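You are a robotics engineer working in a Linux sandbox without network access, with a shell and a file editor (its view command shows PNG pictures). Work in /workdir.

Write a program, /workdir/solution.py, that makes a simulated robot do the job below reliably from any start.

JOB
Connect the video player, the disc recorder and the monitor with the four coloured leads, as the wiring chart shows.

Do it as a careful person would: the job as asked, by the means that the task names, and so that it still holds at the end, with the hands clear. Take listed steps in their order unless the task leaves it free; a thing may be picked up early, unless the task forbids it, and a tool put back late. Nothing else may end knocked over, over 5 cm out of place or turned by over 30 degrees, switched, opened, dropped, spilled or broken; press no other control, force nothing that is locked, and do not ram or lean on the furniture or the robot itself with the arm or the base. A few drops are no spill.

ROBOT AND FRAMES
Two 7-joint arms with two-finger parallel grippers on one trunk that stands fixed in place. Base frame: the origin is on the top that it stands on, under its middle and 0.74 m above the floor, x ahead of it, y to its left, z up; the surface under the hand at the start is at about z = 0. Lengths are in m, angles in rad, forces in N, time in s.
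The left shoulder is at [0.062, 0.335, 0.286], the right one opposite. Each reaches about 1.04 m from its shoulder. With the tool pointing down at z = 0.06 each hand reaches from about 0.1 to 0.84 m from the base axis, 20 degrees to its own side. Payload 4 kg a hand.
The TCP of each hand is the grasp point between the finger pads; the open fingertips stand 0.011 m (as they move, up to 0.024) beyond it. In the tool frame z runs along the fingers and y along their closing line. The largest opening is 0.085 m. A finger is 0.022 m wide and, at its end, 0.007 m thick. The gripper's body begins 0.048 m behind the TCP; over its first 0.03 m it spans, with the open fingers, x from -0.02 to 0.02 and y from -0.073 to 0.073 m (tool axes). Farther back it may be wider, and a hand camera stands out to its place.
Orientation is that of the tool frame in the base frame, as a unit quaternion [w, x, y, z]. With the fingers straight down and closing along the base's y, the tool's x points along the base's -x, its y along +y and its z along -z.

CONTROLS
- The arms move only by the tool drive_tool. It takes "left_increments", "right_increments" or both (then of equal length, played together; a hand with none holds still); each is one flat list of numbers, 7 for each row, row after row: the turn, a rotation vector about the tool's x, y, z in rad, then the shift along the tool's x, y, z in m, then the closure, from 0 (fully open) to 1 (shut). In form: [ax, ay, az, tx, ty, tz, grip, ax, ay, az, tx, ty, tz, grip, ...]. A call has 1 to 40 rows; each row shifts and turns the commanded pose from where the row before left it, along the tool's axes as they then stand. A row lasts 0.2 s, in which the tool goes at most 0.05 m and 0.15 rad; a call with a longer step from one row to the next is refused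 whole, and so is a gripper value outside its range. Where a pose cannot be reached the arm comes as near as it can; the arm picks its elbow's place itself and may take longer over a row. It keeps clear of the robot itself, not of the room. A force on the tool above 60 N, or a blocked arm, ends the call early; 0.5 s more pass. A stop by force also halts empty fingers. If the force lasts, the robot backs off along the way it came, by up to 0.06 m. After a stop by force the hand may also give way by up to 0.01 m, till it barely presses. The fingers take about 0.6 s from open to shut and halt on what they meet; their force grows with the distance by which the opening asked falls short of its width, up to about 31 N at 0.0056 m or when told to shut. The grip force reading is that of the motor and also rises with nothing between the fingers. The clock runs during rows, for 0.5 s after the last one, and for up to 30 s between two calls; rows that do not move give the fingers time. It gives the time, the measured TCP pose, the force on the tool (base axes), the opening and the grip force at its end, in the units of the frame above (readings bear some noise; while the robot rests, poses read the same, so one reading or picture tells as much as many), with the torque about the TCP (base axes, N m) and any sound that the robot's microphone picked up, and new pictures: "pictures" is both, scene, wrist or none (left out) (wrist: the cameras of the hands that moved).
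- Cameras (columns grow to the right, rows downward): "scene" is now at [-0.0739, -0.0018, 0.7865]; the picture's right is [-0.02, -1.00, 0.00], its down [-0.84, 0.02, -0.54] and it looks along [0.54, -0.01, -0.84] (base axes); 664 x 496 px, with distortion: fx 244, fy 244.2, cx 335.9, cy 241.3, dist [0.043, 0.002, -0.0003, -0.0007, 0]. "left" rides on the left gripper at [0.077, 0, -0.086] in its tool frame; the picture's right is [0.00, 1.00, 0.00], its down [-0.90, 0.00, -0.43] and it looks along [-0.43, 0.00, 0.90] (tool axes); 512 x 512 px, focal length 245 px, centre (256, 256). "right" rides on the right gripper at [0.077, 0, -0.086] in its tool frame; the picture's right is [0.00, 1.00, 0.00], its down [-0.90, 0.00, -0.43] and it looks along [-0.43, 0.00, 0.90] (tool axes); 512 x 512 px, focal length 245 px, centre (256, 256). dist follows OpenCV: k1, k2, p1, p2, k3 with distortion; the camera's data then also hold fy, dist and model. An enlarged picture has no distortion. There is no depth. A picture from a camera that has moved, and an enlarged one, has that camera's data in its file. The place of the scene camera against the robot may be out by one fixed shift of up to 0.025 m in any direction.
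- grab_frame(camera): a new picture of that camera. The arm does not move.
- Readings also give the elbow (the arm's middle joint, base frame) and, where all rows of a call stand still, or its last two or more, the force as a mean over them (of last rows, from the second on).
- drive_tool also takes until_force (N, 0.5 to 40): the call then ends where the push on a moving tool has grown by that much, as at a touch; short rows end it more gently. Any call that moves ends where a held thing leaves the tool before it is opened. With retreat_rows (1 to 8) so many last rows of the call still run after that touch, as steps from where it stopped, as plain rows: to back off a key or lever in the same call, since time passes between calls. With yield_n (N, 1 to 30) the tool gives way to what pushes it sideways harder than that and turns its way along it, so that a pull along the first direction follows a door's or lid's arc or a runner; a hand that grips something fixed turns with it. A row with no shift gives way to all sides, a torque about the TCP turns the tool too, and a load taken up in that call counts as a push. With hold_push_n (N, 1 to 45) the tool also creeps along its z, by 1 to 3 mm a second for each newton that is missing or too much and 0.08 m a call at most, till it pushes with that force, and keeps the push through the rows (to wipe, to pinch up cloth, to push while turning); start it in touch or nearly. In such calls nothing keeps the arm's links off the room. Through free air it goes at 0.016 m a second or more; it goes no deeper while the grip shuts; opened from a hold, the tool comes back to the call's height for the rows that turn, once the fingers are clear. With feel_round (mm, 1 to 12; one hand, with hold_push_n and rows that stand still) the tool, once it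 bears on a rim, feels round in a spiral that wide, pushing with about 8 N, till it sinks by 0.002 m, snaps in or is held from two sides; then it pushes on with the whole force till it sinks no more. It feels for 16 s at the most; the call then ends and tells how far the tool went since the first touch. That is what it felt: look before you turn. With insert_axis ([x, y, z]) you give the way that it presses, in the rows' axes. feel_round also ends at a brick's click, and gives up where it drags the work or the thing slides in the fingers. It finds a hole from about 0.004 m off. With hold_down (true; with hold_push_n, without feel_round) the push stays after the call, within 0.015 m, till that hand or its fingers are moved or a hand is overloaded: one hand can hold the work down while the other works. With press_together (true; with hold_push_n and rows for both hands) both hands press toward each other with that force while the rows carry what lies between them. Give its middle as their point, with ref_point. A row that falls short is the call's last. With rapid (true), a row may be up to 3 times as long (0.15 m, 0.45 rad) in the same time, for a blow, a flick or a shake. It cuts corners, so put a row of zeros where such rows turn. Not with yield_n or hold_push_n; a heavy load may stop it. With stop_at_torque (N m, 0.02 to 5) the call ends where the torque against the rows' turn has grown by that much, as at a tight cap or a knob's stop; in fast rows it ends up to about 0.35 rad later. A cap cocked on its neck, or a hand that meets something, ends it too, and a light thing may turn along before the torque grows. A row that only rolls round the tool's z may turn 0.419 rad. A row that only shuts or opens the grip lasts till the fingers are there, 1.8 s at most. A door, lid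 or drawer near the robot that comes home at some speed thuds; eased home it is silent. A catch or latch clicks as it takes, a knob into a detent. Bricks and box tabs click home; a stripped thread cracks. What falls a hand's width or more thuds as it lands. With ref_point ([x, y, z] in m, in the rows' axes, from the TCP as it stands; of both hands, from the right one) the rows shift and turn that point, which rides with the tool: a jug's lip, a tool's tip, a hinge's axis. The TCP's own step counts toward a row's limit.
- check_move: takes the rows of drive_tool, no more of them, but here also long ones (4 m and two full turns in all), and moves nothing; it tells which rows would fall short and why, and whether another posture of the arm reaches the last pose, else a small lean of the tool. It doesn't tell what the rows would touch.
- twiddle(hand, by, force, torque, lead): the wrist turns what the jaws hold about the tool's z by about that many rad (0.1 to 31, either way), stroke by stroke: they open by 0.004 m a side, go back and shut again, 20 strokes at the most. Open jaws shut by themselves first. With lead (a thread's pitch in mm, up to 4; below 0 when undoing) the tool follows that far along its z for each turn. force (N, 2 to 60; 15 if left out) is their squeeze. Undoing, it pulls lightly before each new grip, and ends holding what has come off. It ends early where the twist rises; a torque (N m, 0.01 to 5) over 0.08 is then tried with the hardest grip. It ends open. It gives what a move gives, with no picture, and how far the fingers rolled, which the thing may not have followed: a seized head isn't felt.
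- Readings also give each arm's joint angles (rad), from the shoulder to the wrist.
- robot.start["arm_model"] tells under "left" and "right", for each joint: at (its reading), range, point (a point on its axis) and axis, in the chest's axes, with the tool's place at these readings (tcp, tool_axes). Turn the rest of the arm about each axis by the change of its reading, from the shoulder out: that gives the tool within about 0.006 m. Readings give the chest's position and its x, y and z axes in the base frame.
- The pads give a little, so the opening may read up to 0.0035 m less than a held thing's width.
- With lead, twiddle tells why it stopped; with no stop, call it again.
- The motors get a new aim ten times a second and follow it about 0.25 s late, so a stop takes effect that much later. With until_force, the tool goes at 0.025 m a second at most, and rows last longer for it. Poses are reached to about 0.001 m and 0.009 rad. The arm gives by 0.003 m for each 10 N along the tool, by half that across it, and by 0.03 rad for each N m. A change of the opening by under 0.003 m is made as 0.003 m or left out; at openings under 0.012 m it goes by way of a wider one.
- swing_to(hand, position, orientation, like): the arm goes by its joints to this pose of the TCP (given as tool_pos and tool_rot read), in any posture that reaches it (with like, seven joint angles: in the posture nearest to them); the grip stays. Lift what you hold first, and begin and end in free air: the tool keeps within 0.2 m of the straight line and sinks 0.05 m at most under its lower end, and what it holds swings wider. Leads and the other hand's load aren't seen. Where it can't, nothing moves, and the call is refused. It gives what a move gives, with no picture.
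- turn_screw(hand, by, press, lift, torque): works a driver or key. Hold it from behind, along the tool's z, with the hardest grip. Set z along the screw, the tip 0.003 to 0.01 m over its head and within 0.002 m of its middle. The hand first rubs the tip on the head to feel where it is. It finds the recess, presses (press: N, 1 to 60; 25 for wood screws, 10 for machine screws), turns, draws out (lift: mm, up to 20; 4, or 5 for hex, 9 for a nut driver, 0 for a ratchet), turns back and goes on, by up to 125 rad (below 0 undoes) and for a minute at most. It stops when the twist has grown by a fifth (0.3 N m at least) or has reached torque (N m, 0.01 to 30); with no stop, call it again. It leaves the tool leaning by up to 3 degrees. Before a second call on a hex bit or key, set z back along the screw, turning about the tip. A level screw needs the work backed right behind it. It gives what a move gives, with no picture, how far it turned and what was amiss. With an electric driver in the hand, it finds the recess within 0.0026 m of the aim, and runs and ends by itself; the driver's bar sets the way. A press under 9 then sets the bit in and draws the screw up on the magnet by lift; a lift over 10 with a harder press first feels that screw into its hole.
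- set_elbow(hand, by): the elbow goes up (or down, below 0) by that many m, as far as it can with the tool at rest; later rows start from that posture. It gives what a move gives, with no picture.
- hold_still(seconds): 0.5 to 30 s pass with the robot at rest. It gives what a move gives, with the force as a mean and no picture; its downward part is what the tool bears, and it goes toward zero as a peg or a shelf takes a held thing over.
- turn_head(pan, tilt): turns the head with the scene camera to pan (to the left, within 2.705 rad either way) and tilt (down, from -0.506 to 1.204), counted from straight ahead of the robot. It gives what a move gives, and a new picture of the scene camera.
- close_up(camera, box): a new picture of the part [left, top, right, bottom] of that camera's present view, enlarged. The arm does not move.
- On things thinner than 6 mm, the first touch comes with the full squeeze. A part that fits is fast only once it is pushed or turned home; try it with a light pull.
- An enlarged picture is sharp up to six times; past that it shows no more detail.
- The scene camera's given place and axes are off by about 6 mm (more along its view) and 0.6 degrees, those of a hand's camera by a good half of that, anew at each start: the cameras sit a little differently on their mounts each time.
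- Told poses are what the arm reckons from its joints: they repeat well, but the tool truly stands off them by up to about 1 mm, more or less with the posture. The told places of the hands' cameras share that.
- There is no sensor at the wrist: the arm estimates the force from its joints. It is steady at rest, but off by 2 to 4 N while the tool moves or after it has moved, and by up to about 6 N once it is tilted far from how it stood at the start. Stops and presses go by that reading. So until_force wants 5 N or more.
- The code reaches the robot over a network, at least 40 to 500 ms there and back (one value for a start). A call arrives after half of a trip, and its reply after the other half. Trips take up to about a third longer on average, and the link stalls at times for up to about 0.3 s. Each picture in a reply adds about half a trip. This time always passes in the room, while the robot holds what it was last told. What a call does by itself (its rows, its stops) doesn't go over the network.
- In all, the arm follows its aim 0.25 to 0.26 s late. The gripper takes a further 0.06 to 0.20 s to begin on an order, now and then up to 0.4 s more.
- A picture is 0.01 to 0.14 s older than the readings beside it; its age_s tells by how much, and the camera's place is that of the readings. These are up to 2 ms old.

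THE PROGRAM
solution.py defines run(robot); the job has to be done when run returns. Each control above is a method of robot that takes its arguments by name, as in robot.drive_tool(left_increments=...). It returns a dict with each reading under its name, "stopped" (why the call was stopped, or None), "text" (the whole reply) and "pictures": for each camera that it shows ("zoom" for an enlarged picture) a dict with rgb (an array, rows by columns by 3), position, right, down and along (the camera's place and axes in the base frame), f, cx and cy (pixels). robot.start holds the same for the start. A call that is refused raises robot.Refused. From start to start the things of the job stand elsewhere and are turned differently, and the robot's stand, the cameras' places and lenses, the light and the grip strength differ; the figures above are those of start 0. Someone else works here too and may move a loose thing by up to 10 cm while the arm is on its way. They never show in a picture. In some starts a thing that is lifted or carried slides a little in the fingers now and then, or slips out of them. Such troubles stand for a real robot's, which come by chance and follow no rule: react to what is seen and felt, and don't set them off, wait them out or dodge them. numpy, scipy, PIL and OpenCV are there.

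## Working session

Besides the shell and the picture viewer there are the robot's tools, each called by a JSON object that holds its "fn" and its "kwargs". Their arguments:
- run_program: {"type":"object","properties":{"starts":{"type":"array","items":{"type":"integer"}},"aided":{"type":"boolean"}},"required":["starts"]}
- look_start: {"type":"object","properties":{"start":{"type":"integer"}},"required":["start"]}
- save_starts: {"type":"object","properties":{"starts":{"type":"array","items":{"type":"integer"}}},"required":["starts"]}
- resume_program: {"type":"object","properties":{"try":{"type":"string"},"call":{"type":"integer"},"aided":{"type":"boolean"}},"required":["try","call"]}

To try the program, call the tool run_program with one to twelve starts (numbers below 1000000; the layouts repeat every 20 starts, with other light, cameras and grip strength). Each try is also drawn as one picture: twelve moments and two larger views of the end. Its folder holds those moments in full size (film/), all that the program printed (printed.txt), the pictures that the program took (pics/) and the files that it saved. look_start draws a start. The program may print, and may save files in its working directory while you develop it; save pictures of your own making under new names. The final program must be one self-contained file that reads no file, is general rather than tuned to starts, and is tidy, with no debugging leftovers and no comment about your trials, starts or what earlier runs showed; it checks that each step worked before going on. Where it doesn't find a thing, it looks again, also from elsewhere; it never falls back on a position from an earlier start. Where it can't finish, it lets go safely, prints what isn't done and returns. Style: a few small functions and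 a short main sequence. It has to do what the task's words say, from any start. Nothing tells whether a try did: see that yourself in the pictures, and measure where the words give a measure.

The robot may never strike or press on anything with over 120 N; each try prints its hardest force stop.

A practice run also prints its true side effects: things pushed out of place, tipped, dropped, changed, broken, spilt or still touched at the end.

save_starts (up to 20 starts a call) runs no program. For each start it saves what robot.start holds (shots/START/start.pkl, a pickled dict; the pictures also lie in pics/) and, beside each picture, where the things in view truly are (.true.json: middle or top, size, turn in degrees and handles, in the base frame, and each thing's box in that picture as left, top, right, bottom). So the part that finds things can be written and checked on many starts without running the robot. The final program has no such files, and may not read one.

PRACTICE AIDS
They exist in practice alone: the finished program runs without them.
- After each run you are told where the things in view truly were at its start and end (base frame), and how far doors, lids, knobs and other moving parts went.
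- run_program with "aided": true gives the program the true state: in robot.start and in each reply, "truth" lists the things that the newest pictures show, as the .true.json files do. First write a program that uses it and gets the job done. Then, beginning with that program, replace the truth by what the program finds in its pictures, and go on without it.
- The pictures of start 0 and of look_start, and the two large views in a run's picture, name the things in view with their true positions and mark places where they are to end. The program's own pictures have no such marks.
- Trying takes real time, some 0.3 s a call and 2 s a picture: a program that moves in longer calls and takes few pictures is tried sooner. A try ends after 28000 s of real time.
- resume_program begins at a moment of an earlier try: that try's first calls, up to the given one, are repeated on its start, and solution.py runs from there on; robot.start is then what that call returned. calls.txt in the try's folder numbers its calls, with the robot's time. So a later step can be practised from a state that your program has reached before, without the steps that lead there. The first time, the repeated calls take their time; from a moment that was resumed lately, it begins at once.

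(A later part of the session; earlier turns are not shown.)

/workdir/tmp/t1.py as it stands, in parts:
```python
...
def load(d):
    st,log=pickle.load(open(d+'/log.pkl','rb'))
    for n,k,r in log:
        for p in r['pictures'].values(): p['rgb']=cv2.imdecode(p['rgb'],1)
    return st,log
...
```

```bash
cd /workdir; cat src/b_vision.py; cat tmp/kin.py; cat tmp/rec.py; cat tmp/t1.py
```

```text
# ---------------------------------------------------------------- pictures

class View:
    """A hand camera's picture; `mount` is the camera's shift and turn from its told place."""

    def __init__(self, picture, hand, mount):
        self.hand, self.mount = hand, mount
        self.told = Pose(np.array(picture["position"]), np.array([picture[k] for k in ("right", "down", "along")]).T)
        self.f, self.centre = picture["f"], np.array([picture["cx"], picture["cy"]]) - 0.5
        rgb = picture["rgb"].astype(np.float32)
        coarse = cv2.resize(rgb, (64, 64), interpolation=cv2.INTER_AREA).reshape(-1, 3) + 10
        self.rgb = rgb / np.median(coarse / coarse.mean(1, keepdims=True), 0)

    @property
    def camera(self):
        return Pose(self.told.p + self.told.R @ self.mount[:3], self.told.R @ turn(self.mount[3:]))

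    def project(self, points):
        place, axes = self.camera
        local = (points - place) @ axes
        return local[..., :2] / np.maximum(local[..., 2:], 1e-3) * self.f + self.centre

    def on_level(self, pixel, z):
        """Where the ray through a pixel meets a level plane."""
        place, axes = self.camera
        ray = axes @ [*(pixel - self.centre), self.f]
        return place + ray * (z - place[2]) / min(ray[2], -1e-6)

    def resample(self, image, points):
        pixels = self.project(points).astype(np.float32)
        return cv2.remap(image, pixels[..., 0], pixels[..., 1], cv2.INTER_LINEAR)

    def shows(self, points):
        pixels = self.project(points)
        return np.all((pixels > 2) & (pixels < np.array(self.rgb.shape[1::-1]) - 3), -1)


def tint(rgb, colour):
    """How strongly each pixel has a lead's colour; for white, its brightness."""
    r, g, b = np.moveaxis(rgb, -1, 0)
    if colour in ("white", "grey"):
        return rgb.min(-1) / 255
    excess = {"yellow": np.minimum(r, g) - b, "red": r - g - np.abs(g - b), "blue": b - r}[colour]
    return excess / (rgb.max(-1) + 20)


def coloured_discs(view, colour):
    """Places, at socket height, of the separate patches of a colour that are about as big as a socket."""
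    count, labels = cv2.connectedComponents((tint(view.rgb, colour) > 0.2).astype(np.uint8))
    places = []
    for label in range(1, count):
        pixels = np.argwhere(labels == label)[:, ::-1]
        place = view.on_level(pixels.mean(0), SOCKET_Z)
        length = np.ptp(pixels, axis=0).max() / view.f * ((place - view.camera.p) @ view.camera.R[:, 2])
        if len(pixels) >= 8 and 0.011 < length < 0.034 and 0.2 < place[0] < 0.65:
            places.append(place)
    return places


def spot_socket(view, device, colour, reach, rim=True):
    """The pixel of a socket's hole within `reach` of where it is expected, and how clearly it shows.

    Without `rim` only the middle of the coloured disc is used, as seen between the closed fingers.
    """
    step, margin = 0.00025, 0.014
    steps = np.arange(-int((reach + margin) / step), int((reach + margin) / step) + 1) * step
    face = device.socket(colour) + grid(steps, steps) @ device.axes.T[1:]
    patch = view.resample(view.rgb, face)
    edge = int(margin / step)
    radius = np.linalg.norm(grid(*[np.arange(-edge, edge + 1) * step] * 2), axis=-1)

    def ring(image, inner, outer):
        kernel = ((radius >= inner) & (radius <= outer)).astype(np.float32)
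        return cv2.filter2D(image, -1, kernel / kernel.sum())[edge:-edge, edge:-edge]

    band = (0.0034, SOCKET_RADIUS - 0.001 if rim else 0.005)
    disc = ring(patch, *band)
    spread = np.sqrt(np.maximum(ring(patch ** 2, *band) - disc ** 2, 0).sum(-1))
    score = (disc - ring(patch, 0, 0.0018)).max(-1) - 2 * spread
    if rim:
        score += np.linalg.norm(disc - ring(patch, SOCKET_RADIUS + 0.0005, SOCKET_RADIUS + 0.0025), axis=-1)
    if colour not in ("white", "grey"):
        score -= 200 * (tint(disc, colour) < 0.15)
    best = np.unravel_index(np.argmax(cv2.GaussianBlur(score, (0, 0), 1)), score.shape)
    inside = all(0 < index < len(score) - 1 for index in best)
    place = face[best[0] + edge, best[1] + edge]
    return view.project(place), score[best] / (disc[best].max() + 20) * inside * view.shows(place)


def guess_devices(view):
    """Rough places of the devices whose socket colours show in a picture."""
    discs = {colour: coloured_discs(view, colour) for colour in ("yellow", "red", "blue")}
    guesses = []
    for yellow, red in product(discs["yellow"], discs["red"]):
        if abs(np.linalg.norm(yellow - red) - 0.10) < 0.012 and yellow[1] - red[1] > 0.06:
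            heading = np.arctan2(red[0] - yellow[0], yellow[1] - red[1])
            guesses += [(name, "red", red, heading) for name in ("player", "recorder")]
    guesses += [("monitor", "blue", blue, h) for blue in discs["blue"] for h in np.arange(-0.8, 0.5, 0.03)]
    best = {}
    for name, colour, socket, heading in guesses:
        device = Device(name, [*(socket - DEVICES[name][1][colour] * level(heading + np.pi / 2))[:2], heading])
        score = likeness(view, device)
        if score > best.get(name, (0.0,))[0]:
            best[name] = (score, device)
    return best


def likeness(view, device):
    """How well a picture agrees with a device at this place; below zero where it does not."""
    def seen(across, heights):
        points = device.point(np.insert(grid(across, heights), 0, 0, -1))
        return view.resample(view.rgb, points)[view.shows(points)]

    offsets = list(device.sockets.values())
    panel = seen(np.linspace(min(offsets) - 0.02, max(offsets) + 0.02, 20), [0.016, 0.024])
    around = {c: seen(y + np.array([-0.006, 0.006]), [SOCKET_Z]) for c, y in device.sockets.items()}
    if len(panel) < 30 or not all(len(pixels) for pixels in around.values()):
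        return -1.0
    bright, table = np.median(panel.mean(-1)), np.median(view.rgb[:200])
    if device.name == "monitor":
        grey, screen = around["grey"].mean(), seen(np.linspace(-0.075, 0.075, 16), [0.10, 0.14, 0.18])
        if len(screen) < 10 or np.median(tint(panel, "yellow")) < 0.04 or np.median(screen) > 0.6 * bright:
            return -1.0
        between = seen(device.sockets["grey"] + np.array([-0.016, 0.016]), [SOCKET_Z]).mean()
        return (between - grey - panel.mean(-1).std()) / bright
    if device.name == "recorder":
        return min(bright / table - 0.8, tint(around["blue"], "blue").mean() - 0.1)
    return min(0.9 - bright / table, tint(around["white"], "white").mean() - bright / 255 - 0.1)


def fit_devices(devices, sightings, mounts=()):
    """Move the devices, and the camera mounts if given, to agree with (view, device, colour, pixel) sightings."""
    parts = [device.place for device in devices] + list(mounts)
    start = np.concatenate(parts)
    leeway = np.concatenate([[0.05, 0.05, 0.05]] * len(devices) + [[0.005] * 3 + [0.008] * 3] * len(mounts))

    def misfit(x):
        for part, values in zip(parts, np.split(start + x * leeway, np.cumsum([len(p) for p in parts]))):
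            part[:] = values
        errors = [(view.project(device.socket(colour)) - pixel) / (0.0016 * view.f)
                  for view, device, colour, pixel in sightings]
        return np.concatenate(errors + [x])

    errors = misfit(least_squares(misfit, np.zeros(len(start)), loss="soft_l1").x)
    return np.median(np.abs(errors[:2 * len(sightings)]))


import numpy as np, pickle, json, time
from scipy.spatial.transform import Rotation as Rot
D=np.radians
def tool_R(yaw, tilt, roll=0.0):
    return Rot.from_euler('ZXY',[yaw,roll,-tilt]).as_matrix() @ np.diag([-1.,1,-1])
class Chain:
    def __init__(s,start,name):
        m=start['arm_model'][name]; C=np.array(start['chest axes']).T; c=np.array(start['chest position'])
        s.at=np.array(m['at']); s.lo,s.hi=np.array(m['range']).T
        s.pt=np.array(m['point'])@C.T+c; s.ax=np.array(m['axis'])@C.T; s.ax/=np.linalg.norm(s.ax,axis=1)[:,None]
        s.tcp=C@m['tcp']+c; s.R=C@np.array(m['tool_axes']).T
        s.K=np.array([np.cross(np.eye(3),a) for a in s.ax]); s.K2=s.K@s.K
    def fk(s,Q):
        n=len(Q); R=np.tile(np.eye(3),(n,1,1)); t=np.zeros((n,3)); P=[];A=[]
        for i in range(7):
            d=(Q[:,i]-s.at[i])[:,None,None]
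            P.append(R@s.pt[i]+t); A.append(R@s.ax[i])
            R=R@(np.eye(3)+np.sin(d)*s.K[i]+(1-np.cos(d))*s.K2[i]); t=P[-1]-R@s.pt[i]
        return R@s.tcp+t, R@s.R, np.stack(P,1), np.stack(A,1)
    def ik(s,p,R,Q,it=30):
        Q=Q.copy()
        for k in range(it):
            t,Rq,P,A=s.fk(Q)
            e=np.concatenate([p-t,0.3*Rot.from_matrix(R@Rq.transpose(0,2,1)).as_rotvec()],1)
            J=np.concatenate([np.cross(A,t[:,None]-P),0.3*A],2)
            dq=(J@np.linalg.solve(J.transpose(0,2,1)@J+2e-4*np.eye(6),e[...,None]))[...,0]
            Q=np.clip(Q+dq/np.maximum(1,np.abs(dq).max(1)/0.5)[:,None],s.lo+0.02,s.hi-0.02)
        return Q,np.linalg.norm(e,axis=1)<1e-3
if __name__=='__main__':
    st=pickle.load(open('shots/0/start.pkl','rb'))
    ch={a:Chain(st,a) for a in ('left','right')}
    p,R,P,A=ch['left'].fk(np.array([[0.857, 0.356, 0.283, 2.396, 0.691, 0.147, 1.861],[-0.504, 1.129, -1.443, 2.416, 1.71, 1.258, 1.215]]))
    print(p.round(4),'want [0.3801, 0.17, 0.0997] [0.4122, 0.2361, 0.0614]', P[:,3].round(3))
    rng=np.random.default_rng(0)
    np.set_printoptions(linewidth=200,suppress=True,precision=2)
    for arm,s,yaw in (('left',[0.425,0.33,0.042],0),('left',[0.475,0.23,0.042],0),('right',[0.475,-0.275,0.042],1),('right',[0.32,-0.37,0.042],-6),('right',[0.46,0.0,0.042],0)):
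      for roll in (-30,0,30):
        R=tool_R(D(yaw),D(20),D(roll)); p=np.array(s)-[0.03,0,0]-0.022*R[:,2]
        c=ch[arm]; t=time.time()
        Q,ok=c.ik(p,R,rng.uniform(c.lo,c.hi,(200,7)))
        t=time.time()-t
        Q=Q[ok]; 
        if not len(Q): print(arm,s,roll,'none'); continue
        E=c.fk(Q)[2][:,3]; m=np.minimum(Q-c.lo,c.hi-Q)
        m[:,3]*=3; m=m.min(1)
        i=np.argsort(-(np.minimum(m,0.5)+E[:,2]))[:3]
        print(arm,s,roll,ok.sum(),'%.2fs'%t)
        for k in i: print('     ',Q[k],E[k],m[k].round(2))


# ---- development recorder ----
import pickle as _pk
_run = run
class _Rec:
    def __init__(s, robot):
        s._r = robot; s.start = robot.start; s.Refused = robot.Refused; s.log = []
    def __getattr__(s, name):
        f = getattr(s._r, name)
        def g(**kw):
            try:
                rep = f(**kw)
            except s.Refused as e:
                print('   [refused]', name, str(e)[:200]); raise
            r = dict(rep); r.pop('text', None)
            r['pictures'] = {k: {**v, 'rgb': cv2.imencode('.png', v['rgb'])[1]} for k, v in (rep.get('pictures') or {}).items()}
            s.log.append((name, kw, r))
            if rep.get('stopped') or rep.get('heard'): print('   [%d %s t=%s]' % (len(s.log), name, rep.get('time_s')), rep.get('stopped'), '| heard', rep.get('heard'))
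            return rep
        return g
def run(robot):
    r = _Rec(robot)
    try: _run(r)
    finally: _pk.dump((robot.start, r.log), open('log.pkl', 'wb'))
import pickle,sys,time,json
exec(open('src/a_head.py').read()+open('src/b_vision.py').read())
np.set_printoptions(linewidth=200,suppress=True,precision=1)
def load(d):
    st,log=pickle.load(open(d+'/log.pkl','rb'))
    for n,k,r in log:
        for p in r['pictures'].values(): p['rgb']=cv2.imdecode(p['rgb'],1)
    return st,log
def true_devs(T):
    out={}
    for x in T:
        n=x['name'].split()[-1]
        if n in DEVICES:
            a=np.radians(x['yaw']+90); out[n]=np.array([*(np.array(x['centre'])-0.11*level(a))[:2],a])
    return out
if __name__=='__main__':
  for s in (0,6,8,9,13,14):
    st,log=load(f'runs/009_start{s}'); T=st['truth']; T=T['things'] if isinstance(T,dict) else T
    td=true_devs(T); mounts={h:np.zeros(6) for h in SIDES}
    views=[View(p,h,mounts[h]) for n,k,r in log for h,p in r['pictures'].items()]
    t=time.time(); best={}
    for v in views[:2]:
        for n,(sc,d) in guess_devices(v).items():
            print(s,v.hand,n,'%.2f'%sc,(d.place-td[n])*[1e3,1e3,57.3],end=' | ')
            if sc>best.get(n,(0,))[0]: best[n]=(sc,d)
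    print('%.2fs'%(time.time()-t))
    devs=[Device(n,best[n][1].place if n in best else td[n]) for n in DEVICES]
    for reach in (0.012,0.004):
        S=[];sc=[]
        for v in views[2:]:
            for d in devs:
                for c in d.sockets:
                    if v.shows(d.socket(c)) and v.project(d.socket(c))[1]<280 and np.linalg.norm(d.socket(c)-v.camera.p)<0.4:
                        px,q=spot_socket(v,d,c,reach); sc.append((d.name[0]+c[0],round(float(q),2)))
                        if q>0.15: S.append((v,d,c,px))
        e=fit_devices(devs,S,mounts.values())
    res=np.array([v.project(d.socket(c))-px for v,d,c,px in S])
    print('   ',len(S),len(sc),'med %.2f'%e,'max',np.abs(res).max().round(2),{h:m*([1e3]*3+[57.3]*3) for h,m in mounts.items()},[(d.place-td[d.name])*[1e3,1e3,57.3] for d in devs],'%.1fs'%(time.time()-t))
    print('   ',[x for x in sc if x[1]<0.4])
```

```bash
cd /workdir; cat solution.py; cat tmp/base.py; cat tmp/tile.py
```

```text
import numpy as np, pickle, json, time
from scipy.spatial.transform import Rotation as Rot
D=np.radians
def tool_R(yaw, tilt, roll=0.0):
    return Rot.from_euler('ZXY',[yaw,roll,-tilt]).as_matrix() @ np.diag([-1.,1,-1])
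class Chain:
    def __init__(s,start,name):
        m=start['arm_model'][name]; C=np.array(start['chest axes']).T; c=np.array(start['chest position'])
        s.at=np.array(m['at']); s.lo,s.hi=np.array(m['range']).T
        s.pt=np.array(m['point'])@C.T+c; s.ax=np.array(m['axis'])@C.T; s.ax/=np.linalg.norm(s.ax,axis=1)[:,None]
        s.tcp=C@m['tcp']+c; s.R=C@np.array(m['tool_axes']).T
        s.K=np.array([np.cross(np.eye(3),a) for a in s.ax]); s.K2=s.K@s.K
    def fk(s,Q):
        n=len(Q); R=np.tile(np.eye(3),(n,1,1)); t=np.zeros((n,3)); P=[];A=[]
        for i in range(7):
            d=(Q[:,i]-s.at[i])[:,None,None]
            P.append(R@s.pt[i]+t); A.append(R@s.ax[i])
            R=R@(np.eye(3)+np.sin(d)*s.K[i]+(1-np.cos(d))*s.K2[i]); t=P[-1]-R@s.pt[i]
        return R@s.tcp+t, R@s.R, np.stack(P,1), np.stack(A,1)
    def ik(s,p,R,Q,it=30):
        Q=Q.copy()
        for k in range(it):
            t,Rq,P,A=s.fk(Q)
            e=np.concatenate([p-t,0.3*Rot.from_matrix(R@Rq.transpose(0,2,1)).as_rotvec()],1)
            J=np.concatenate([np.cross(A,t[:,None]-P),0.3*A],2)
            dq=(J@np.linalg.solve(J.transpose(0,2,1)@J+2e-4*np.eye(6),e[...,None]))[...,0]
            Q=np.clip(Q+dq/np.maximum(1,np.abs(dq).max(1)/0.5)[:,None],s.lo+0.02,s.hi-0.02)
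        return Q,np.linalg.norm(e,axis=1)<1e-3
import cv2
def quat_R(q): return Rot.from_quat([q[1],q[2],q[3],q[0]]).as_matrix()
def run(robot):
    np.set_printoptions(linewidth=200,suppress=True,precision=3)
    ch={a:Chain(robot.start,a) for a in ('left','right')}
    last=dict(robot.start); rng=np.random.default_rng(0)
    T=robot.start['truth']; T=T['things'] if isinstance(T,dict) else T
    def swing(arm,p,R):
        c=ch[arm]; q0=np.array(last[arm+'_joint angles'])
        Q,ok=c.ik(np.array(p),R,np.vstack([q0+rng.normal(0,0.5,(100,7)),rng.uniform(c.lo,c.hi,(60,7))])); Q=Q[ok]
        if not len(Q): print('no ik',p); return
        m=np.minimum(Q-c.lo,c.hi-Q); m[:,3]*=3; E=c.fk(Q)[2][:,3]
        q=Q[np.argmax(np.minimum(m.min(1),0.5)+2*E[:,2]-0.15*np.abs(Q-q0).max(1))]
        t=last['time_s']
        x=Rot.from_matrix(R).as_quat()
        rep=robot.swing_to(hand=arm,position=[float(v) for v in p],orientation=[x[3],x[0],x[1],x[2]],like=[float(v) for v in q]); last.update(rep)
        print(arm,'dt %.1f'%(rep['time_s']-t),'travel %.2f'%np.abs(q-q0).max(),'q',q,'dq',np.array(rep[arm+'_joint angles'])-q,'err',(np.array(rep[arm+'_tool_pos'])-p)*1e3)
        return rep
    def park(arm):
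        sg=1 if arm=='left' else -1
        return swing(arm,[0.33,0.30*sg,0.30],tool_R(D(15*sg),D(0),D(-18*sg)))
    print(park('left')['text']); park('right')
    for arm in ch:
        robot.grab_frame(camera=arm)
    for arm,dn,off in (('left','video player',-0.15),('right','disc recorder',-0.06)):
        dev=[x for x in T if x['name']==dn][0]; sg=1 if arm=='left' else -1
        a=D(dev['yaw']+90); n=np.array([np.cos(a),np.sin(a),0]); l=np.array([-n[1],n[0],0])
        s=np.array(dev['centre'])-0.11*n+off*l; s[2]=0.042
        for yaw,tilt,roll in ((35,25,0),(0,25,20),(-25,20,0)):
            R=tool_R(a+D(yaw*sg),D(tilt),D(roll*sg))
            cam=np.array([0.077,0,-0.086]); al=np.array([-0.43,0,0.9])
            p=s-R@(cam+0.26*al)
            swing(arm,p,R); robot.grab_frame(camera=arm)
        park(arm)


# ---- development recorder ----
import pickle as _pk
_run = run
class _Rec:
    def __init__(s, robot):
        s._r = robot; s.start = robot.start; s.Refused = robot.Refused; s.log = []
    def __getattr__(s, name):
        f = getattr(s._r, name)
        def g(**kw):
            try:
                rep = f(**kw)
            except s.Refused as e:
                print('   [refused]', name, str(e)[:200]); raise
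            r = dict(rep); r.pop('text', None)
            r['pictures'] = {k: {**v, 'rgb': cv2.imencode('.png', v['rgb'])[1]} for k, v in (rep.get('pictures') or {}).items()}
            s.log.append((name, kw, r))
            if rep.get('stopped') or rep.get('heard'): print('   [%d %s t=%s]' % (len(s.log), name, rep.get('time_s')), rep.get('stopped'), '| heard', rep.get('heard'))
            return rep
        return g
def run(robot):
    r = _Rec(robot)
    try: _run(r)
    finally: _pk.dump((robot.start, r.log), open('log.pkl', 'wb'))
import numpy as np, cv2, pickle, json
from scipy.spatial.transform import Rotation as Rot

def quat_R(q): return Rot.from_quat([q[1],q[2],q[3],q[0]]).as_matrix()
def tool_R(yaw, tilt, roll=0.0):
    """plug heading yaw; lean back by tilt; roll about the plug"""
    return Rot.from_euler('z',yaw).as_matrix() @ Rot.from_euler('x',roll).as_matrix() @ Rot.from_euler('y',-tilt).as_matrix() @ np.diag([-1.,1,-1])
class H:
    def __init__(s, robot):
        s.r=robot; s.last=robot.start; s.grip={'left':0.,'right':0.}; s.truth={}
    def upd(s,rep):
        s.last={**s.last,**rep}; return rep
    def pose(s,h): return np.array(s.last[h+'_tool_pos']), quat_R(s.last[h+'_tool_rot'])
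    def rows(s,h,p1,R1,step=0.04,ang=0.13,grip=None):
        p0,R0=s.pose(h)
        if grip is not None: s.grip[h]=grip
        rv=Rot.from_matrix(R0.T@R1).as_rotvec()
        n=int(max(1,np.ceil(np.linalg.norm(p1-p0)/step),np.ceil(np.linalg.norm(rv)/ang)))
        out=[]; R=R0
        for i in range(n):
            out+= list(rv/n)+list(R.T@(p1-p0)/n)+[s.grip[h]]
            R=R@Rot.from_rotvec(rv/n).as_matrix()
        return [float(x) for x in out]
    def move(s,h,p1,R1=None,step=0.04,grip=None,**kw):
        if R1 is None: R1=s.pose(h)[1]
        rows=s.rows(h,np.array(p1,float),R1,step,grip=grip)
        rep=s.upd(s.r.drive_tool(**{h+'_increments':rows},**kw))
        p,R=s.pose(h)
        print(h,'t',rep['time_s'],'err mm',np.round((p-p1)*1e3,1),'deg',np.round(np.degrees(Rot.from_matrix(R1.T@R).as_rotvec()),2),'F',rep[h+'_contact_force'],'w',rep[h+'_width'],rep['stopped'])
        return rep
import sys,cv2,numpy as np
out=sys.argv[1]; cols=int(sys.argv[2]); fs=sys.argv[3:]
ims=[]
for f in fs:
    im=cv2.imread(f); 
    s=512/max(im.shape[:2]); im=cv2.resize(im,None,fx=s,fy=s,interpolation=cv2.INTER_AREA)
    c=np.zeros((512,512,3),np.uint8); c[:im.shape[0],:im.shape[1]]=im
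    cv2.putText(c,f.split('/')[-1][:-4],(5,16),0,0.5,(0,255,255),1); ims.append(c)
while len(ims)%cols: ims.append(np.zeros_like(ims[0]))
cv2.imwrite(out,np.vstack([np.hstack(ims[i:i+cols]) for i in range(0,len(ims),cols)]))
```

```bash
cd /workdir; ls runs/009_start0/pics runs/008_start1/pics runs/005_start1/pics runs/004_start1/pics | grep -v json | tr '\n' ' '; python tmp/tile.py tmp/m0.png 4 $(for s in 0 6 8 9 13 14; do ls runs/009_start$s/pics/*.png | grep -v scene | sed -n 3,4p; done)
```

```text
runs/004_start1/pics: 000_left.png 000_right.png 000_scene.png 004_left.png 005_zoom.png 006_left.png 007_left.png 008_zoom.png 009_left.png 009_scene.png 010_zoom.png 011_left.png 011_scene.png 012_zoom.png 013_left.png 013_scene.png 014_left.png 014_scene.png 015_zoom.png 016_left.png 016_scene.png 017_zoom.png 018_left.png 019_left.png 020_left.png 021_left.png 022_left.png 023_left.png 025_left.png 026_zoom.png 027_left.png 027_scene.png 028_left.png 028_scene.png 029_zoom.png 030_left.png 030_scene.png  runs/005_start1/pics: 020_zoom.png 021_left.png 022_zoom.png 027_left.png 028_zoom.png 032_left.png 034_zoom.png 038_left.png 043_left.png 044_zoom.png 055_left.png 057_zoom.png 058_left.png 059_zoom.png 060_left.png 060_scene.png  runs/008_start1/pics: 000_left.png 000_right.png 000_scene.png 003_scene.png 005_left.png 009_left.png 010_zoom.png 014_left.png 015_zoom.png 016_left.png 018_zoom.png 020_left.png 022_scene.png 023_scene.png 025_left.png 029_left.png 030_zoom.png 034_left.png 035_zoom.png 036_left.png 038_zoom.png 040_left.png 042_scene.png 043_scene.png 045_left.png 049_left.png 050_zoom.png 054_left.png 055_zoom.png 056_left.png 058_zoom.png 060_left.png 062_scene.png 063_scene.png 064_scene.png 066_right.png 070_right.png 071_zoom.png 074_right.png 076_zoom.png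 077_right.png 079_zoom.png 081_right.png  runs/009_start0/pics: 000_left.png 000_right.png 000_scene.png 004_left.png 005_right.png 008_left.png 010_left.png 013_left.png 017_right.png 020_right.png 023_right.png 
```

View /workdir/tmp/m0.png

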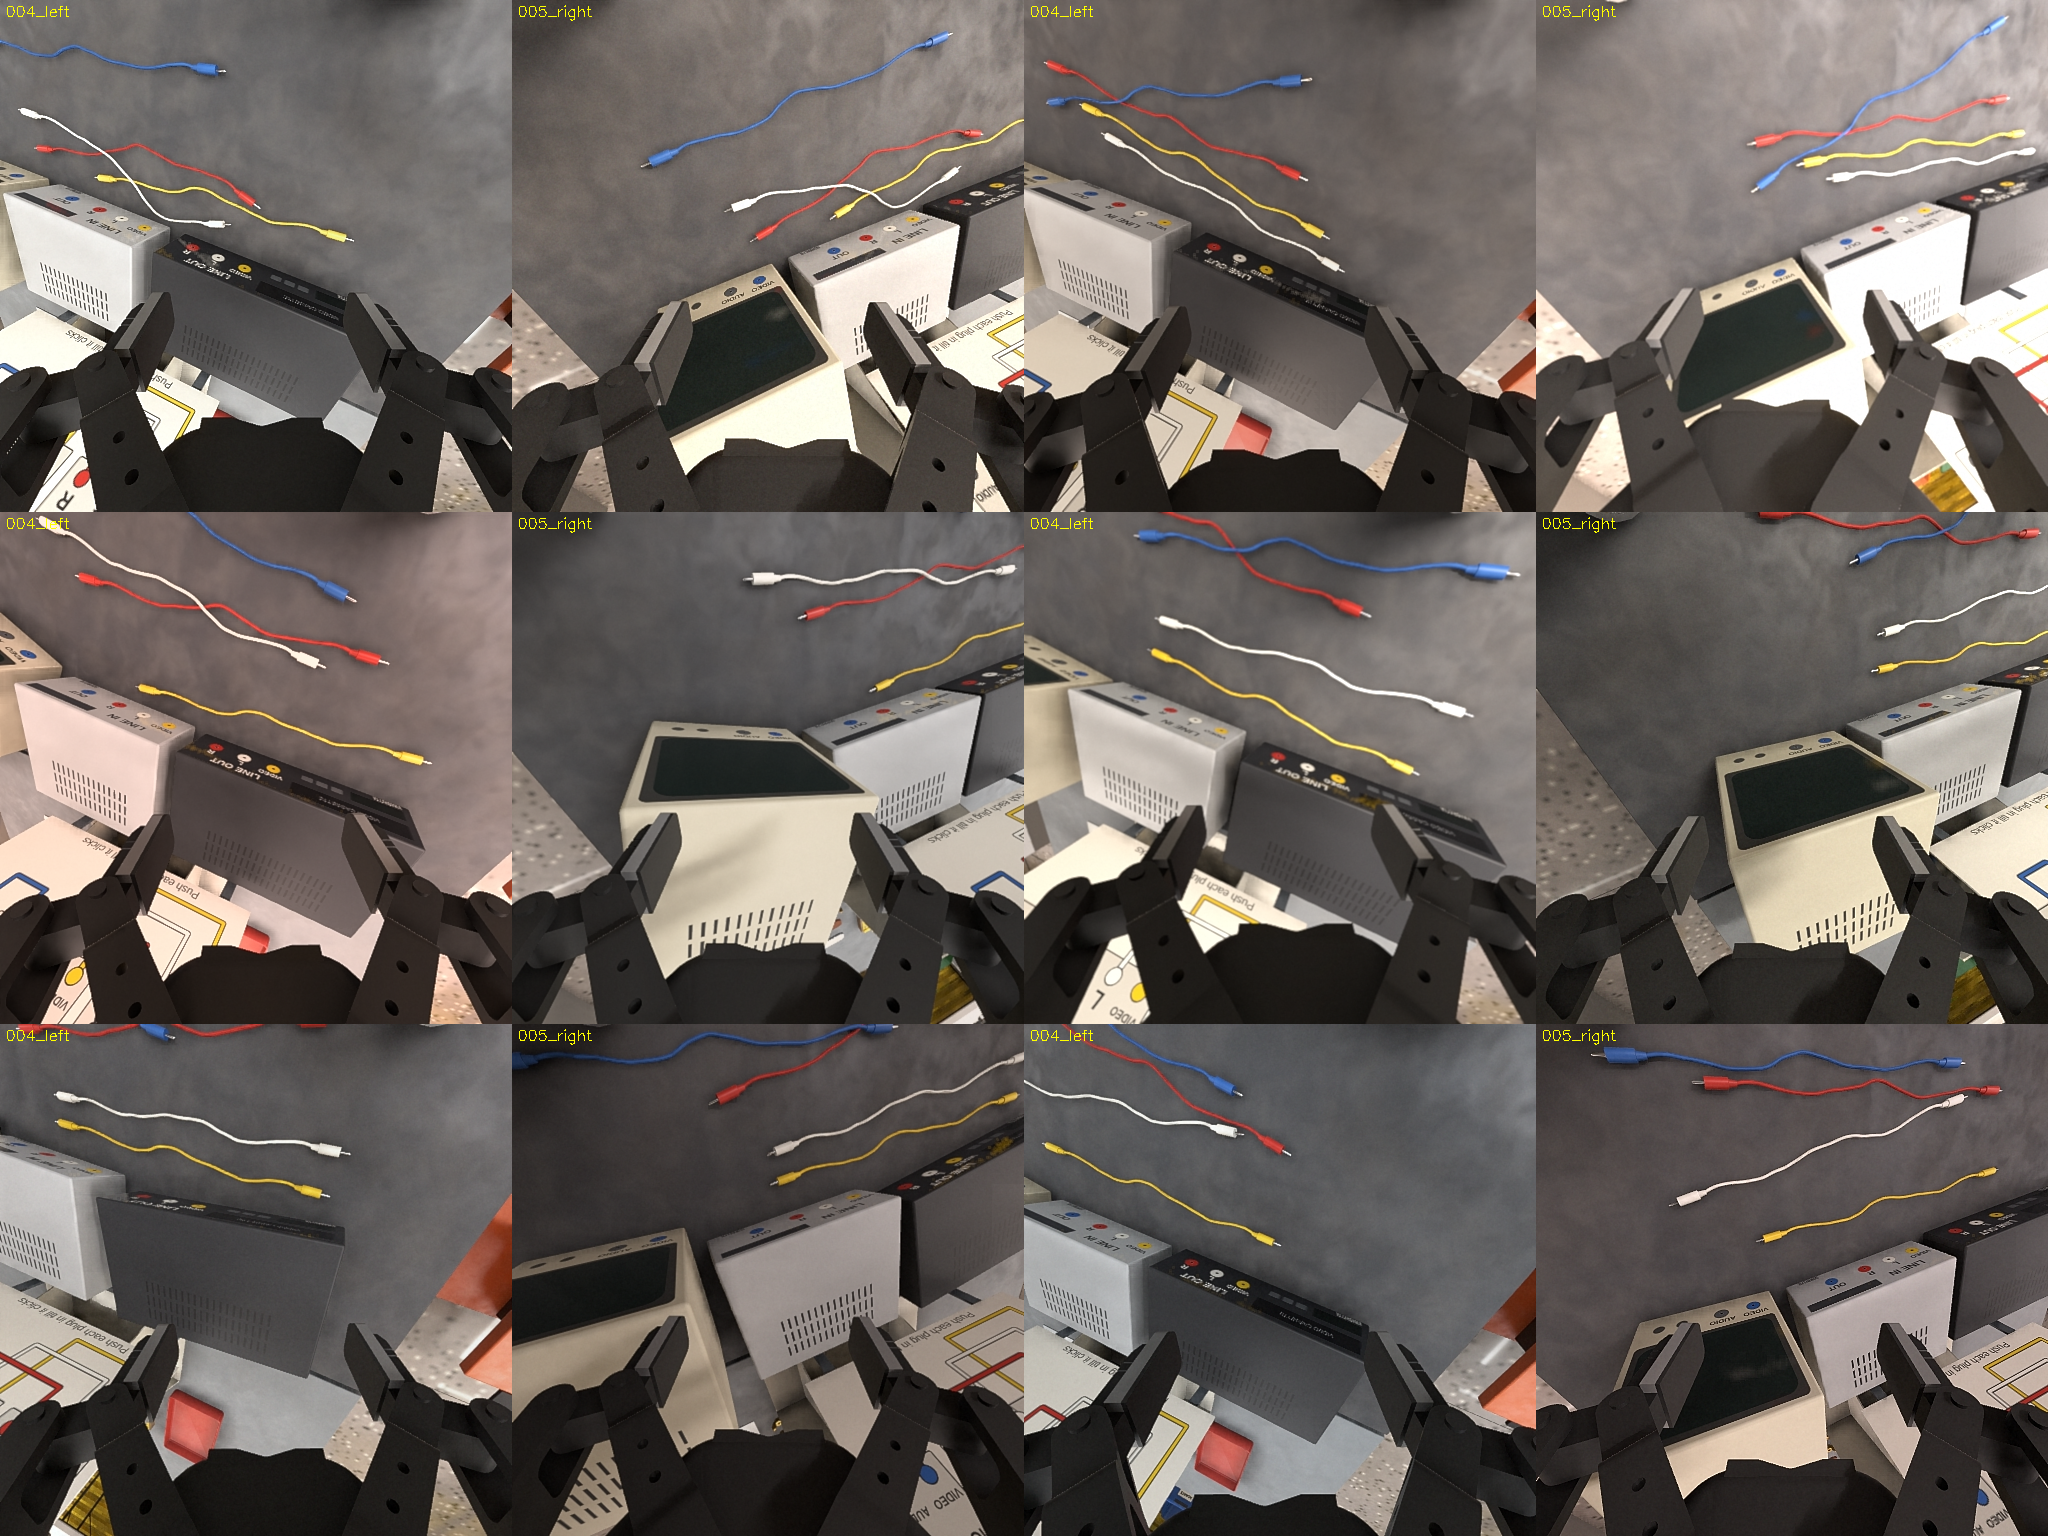

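```bash
cd /workdir; P=runs/008_start1/pics; python tmp/tile.py tmp/m0.png 4 $P/009_left.png $P/010_zoom.png $P/014_left.png $P/015_zoom.png $P/016_left.png $P/018_zoom.png $P/030_zoom.png $P/035_zoom.png $P/038_zoom.png $P/050_zoom.png $P/055_zoom.png $P/058_zoom.png; cat runs/008_start1/calls.txt | cut -c1-200 | head -30; ls runs/008_start1
```

```text
1 1.6 s drive_tool
2 3.8 s drive_tool
3 3.9 s grab_frame
4 7.1 s drive_tool
5 8.6 s drive_tool
6 9.4 s drive_tool
7 10.7 s drive_tool
8 11.7 s drive_tool
9 11.9 s close_up
10 16.9 s drive_tool
11 17.9 s drive_tool
12 18.7 s drive_tool
13 18.9 s close_up
14 23.8 s drive_tool
15 24.0 s close_up
16 25.1 s drive_tool
17 26.3 s drive_tool
18 28.2 s drive_tool
19 28.3 s grab_frame
20 28.5 s grab_frame
21 31.2 s drive_tool
22 32.4 s drive_tool
23 33.3 s drive_tool
24 34.7 s drive_tool
25 35.8 s drive_tool
26 36.0 s close_up
27 39.2 s drive_tool
28 40.4 s drive_tool
29 41.2 s drive_tool
30 41.5 s close_up
calls.txt
film
film.png
pics
printed.txt
solution.py
```

View /workdir/tmp/m0.png

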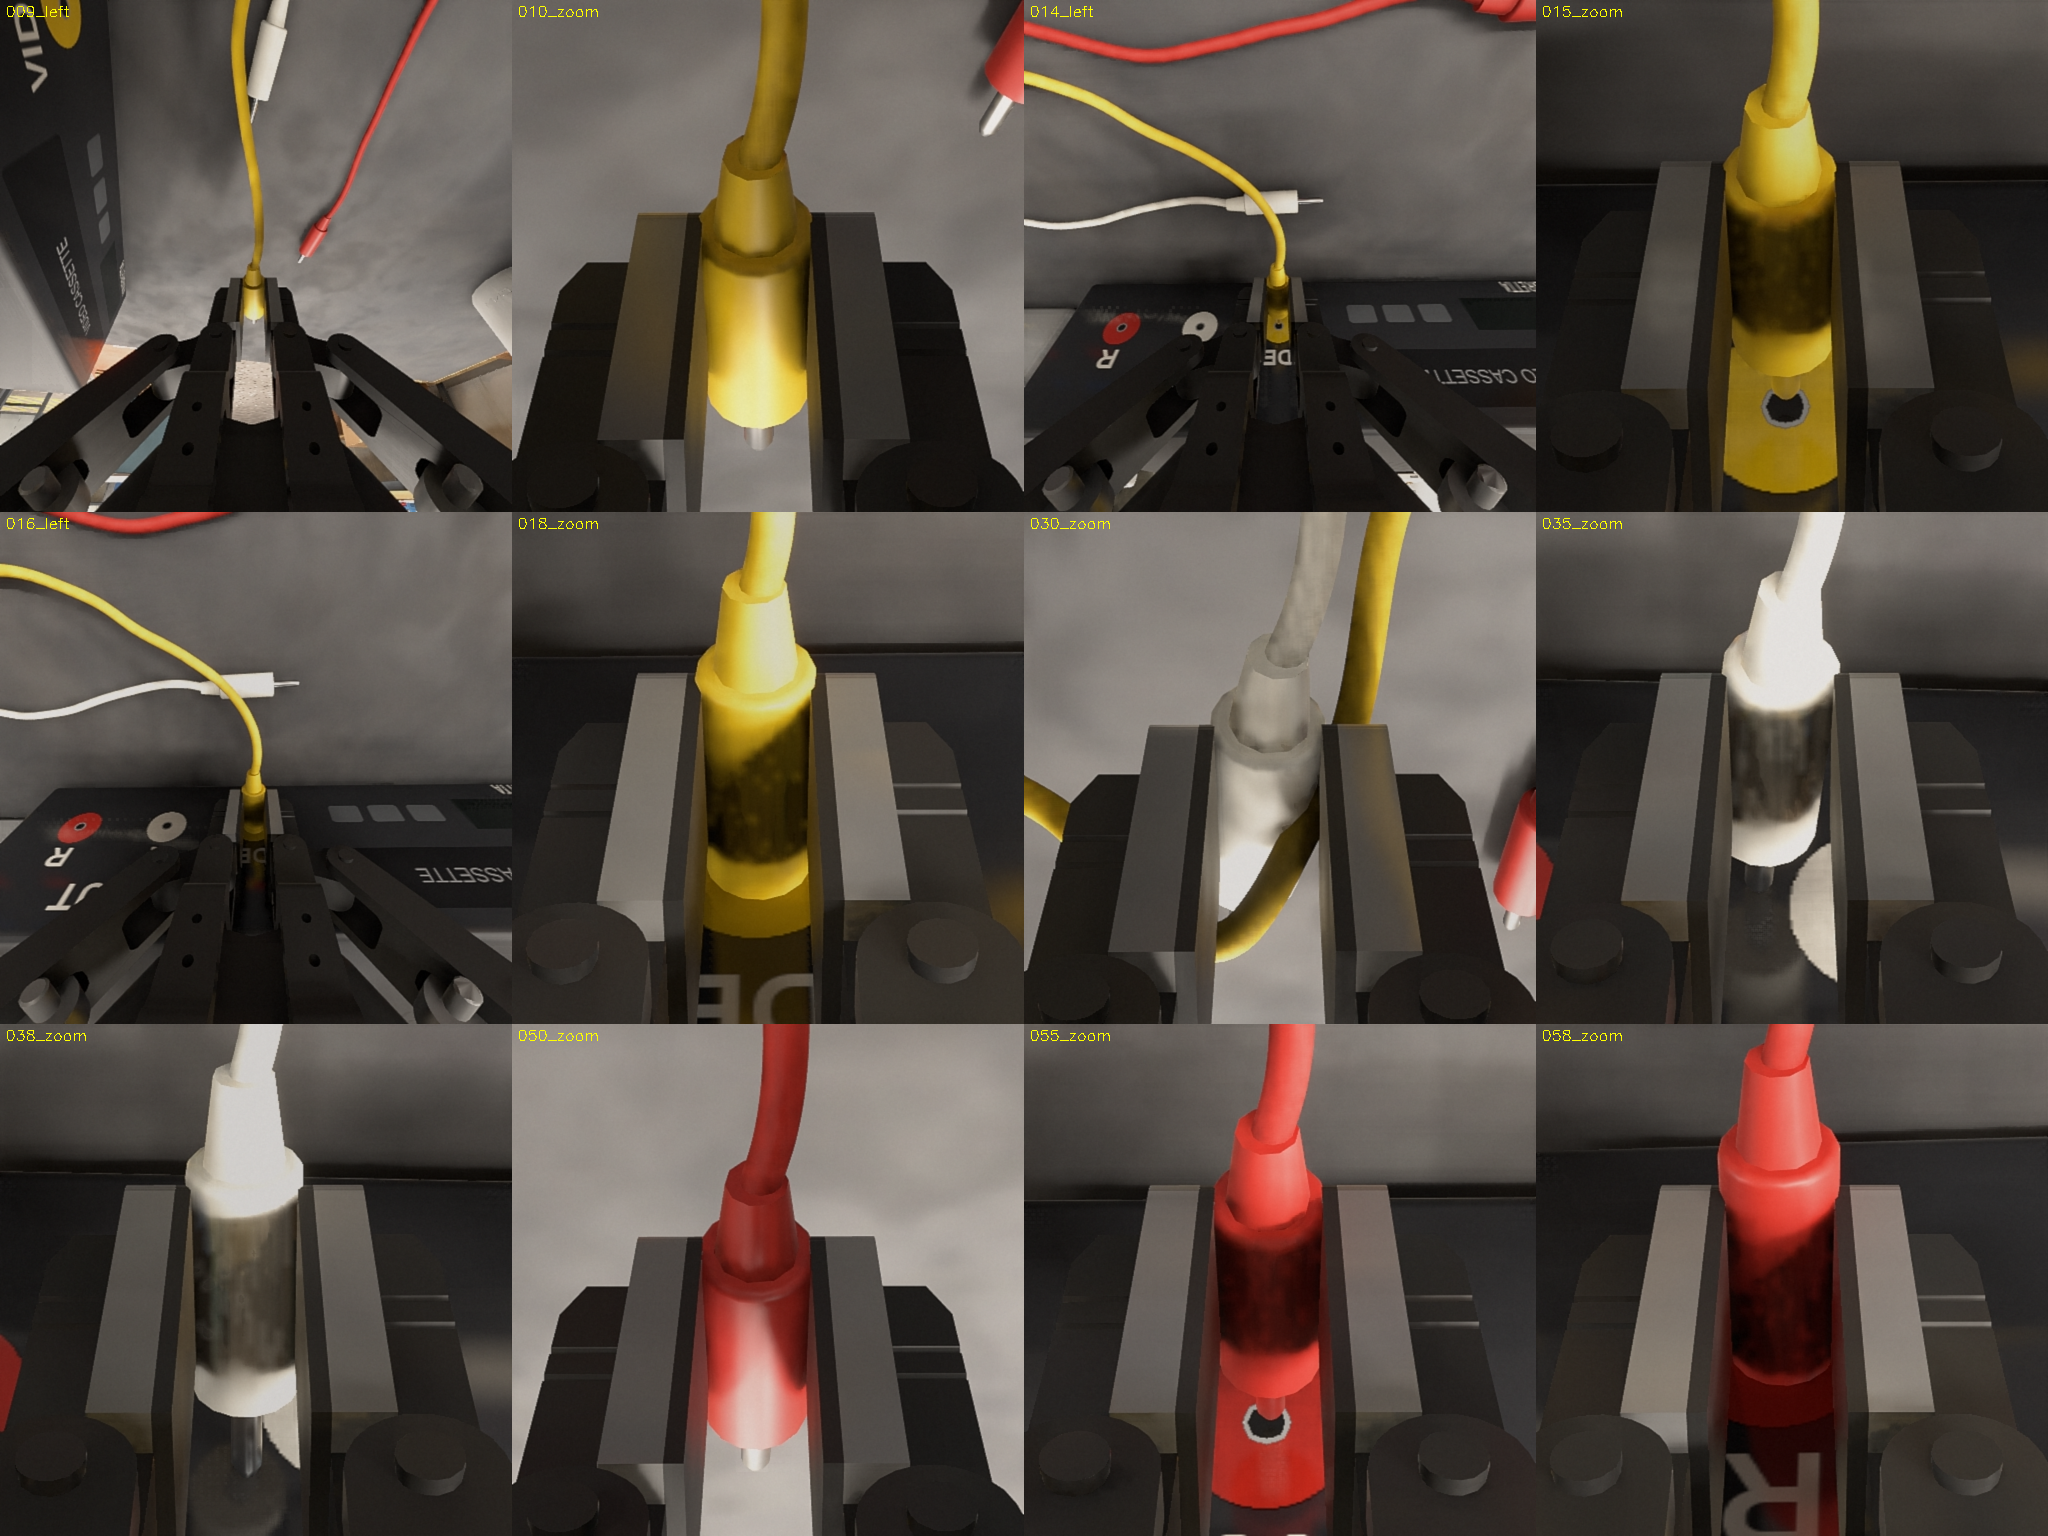

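```bash
cd /workdir; python - <<'E'
import pickle,numpy as np,json
np.set_printoptions(precision=3,suppress=True,linewidth=200)
st=pickle.load(open('shots/0/start.pkl','rb'))
m=st['arm_model']['left']
for k,v in m.items(): print(k,np.array(v).round(3).tolist())
print([k for k in st])
st,log=pickle.load(open('runs/009_start0/log.pkl','rb'))
print([ (n,list(r.keys())) for n,k,r in log[1:3]])
T=st['truth']; print(type(T)); T=T['things'] if isinstance(T,dict) else T
for t in T: print(json.dumps(t)[:260])
E
cat runs/008_start1/solution.py | sed -n 40,120p
```

```text
at [0.383, 0.018, -0.146, 1.576, 0.002, 1.548, 2.612]
range [[-3.054, 3.054], [-2.199, 2.199], [-3.054, 3.054], [0.035, 2.531], [-3.054, 3.054], [-2.042, 2.042], [-3.054, 3.054]]
point [[0.06, 0.33, -0.128], [0.062, 0.335, 0.0], [0.068, 0.34, 0.21], [0.068, 0.333, 0.421], [0.245, 0.222, 0.416], [0.336, 0.168, 0.414], [0.336, 0.168, 0.246]]
axis [[0.0, 0.0, -1.0], [0.373, 0.928, 0.0], [0.017, -0.007, 1.0], [0.504, 0.864, -0.003], [0.863, -0.504, -0.022], [0.504, 0.864, -0.0], [0.0, -0.0, -1.0]]
    for col,arm,devn,off in JOBS:
        rep=robot.grab_frame(camera='scene'); T=things(rep)
        print(col,arm,[(x['name'][:3],x['centre'],x.get('yaw')) for x in T if 'lead' not in x['name']])
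        c=[x for x in T if x['name']==col+' plug' and x['centre'][2]<0.03]
        dev=[x for x in T if x['name']==devn]
        if not c or not dev: print('not seen'); continue
        dev=dev[0]
        sg=1 if arm=='left' else -1
        pl=max(c,key=lambda x:sg*x['centre'][1])
        yaw=D(pl['yaw']+90); d=np.array([np.cos(yaw),np.sin(yaw),0])
        if d[1]*sg<0: d=-d; yaw+=np.pi
        roll=D(-12) if pl['centre'][0]>0.39 else 0
        R=tool_R(yaw,D(20),roll*sg)
        g=np.array(pl['centre'])-0.004*d
        tip=g+np.array([0,0,-0.006+0.001+0.0038+abs(np.sin(roll))*0.013])
        tcp=tip-0.0238*R[:,2]
        h.move(arm,tcp-0.13*R[:,2],R,grip=0.74)
        h.move(arm,tcp-0.02*R[:,2],R,pictures='wrist')
        h.move(arm,tcp,R)
        h.grip[arm]=1
        h.upd(robot.drive_tool(**{arm+'_increments':[0,0,0,0,0,0,1]}))
        p,R=h.pose(arm)
        rep=h.move(arm,tcp+[-0.02,0,0.07],R,pictures='wrist')
        robot.close_up(camera=arm,box=[206,236,306,336])
        a=D(dev['yaw']+90); n=np.array([np.cos(a),np.sin(a),0]); l=np.array([-n[1],n[0],0])
        s=np.array(dev['centre'])-0.11*n+off*l; s[2]=0.042
        pin=R.T@(np.array(pl['centre'])+0.026*d-p); pin[1]=0
        R2=tool_R(a,D(20))
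        h.move(arm,s-0.06*n-R2@pin+[0,0,0.04],R2)
        h.move(arm,s-0.03*n-R2@pin,R2)
        h.move(arm,s-0.004*n-R2@pin,R2,pictures='wrist')
        robot.close_up(camera=arm,box=[206,246,306,346])
        rep=h.upd(robot.drive_tool(**{arm+'_increments':[0,0,0,0,0,0,1]*10},hold_push_n=28,feel_round=4,insert_axis=[float(x) for x in R2.T@n],pictures='wrist'))
        print('   PUSH',rep['time_s'],rep['stopped'],rep.get('heard'),rep.get(f'the {arm} tool went since the first touch'),rep[arm+'_mean force'],[(x['name'],x['centre']) for x in things(rep) if x['name']==devn])
        robot.close_up(camera=arm,box=[206,246,306,346])
        h.grip[arm]=0.74
        h.upd(robot.drive_tool(**{arm+'_increments':[0,0,0,0,0,0,0.74]}))
        p,_=h.pose(arm)
        h.move(arm,p-0.10*R2[:,2],R2,pictures='wrist')
        h.move(arm,home[arm],tool_R(D(30*sg),0))Traceback (most recent call last):
  File "<stdin>", line 5, in <module>
numpy._core._exceptions._UFuncOutputCastingError: Cannot cast ufunc 'multiply' output from dtype('float64') to dtype('bool') with casting rule 'same_kind'
```

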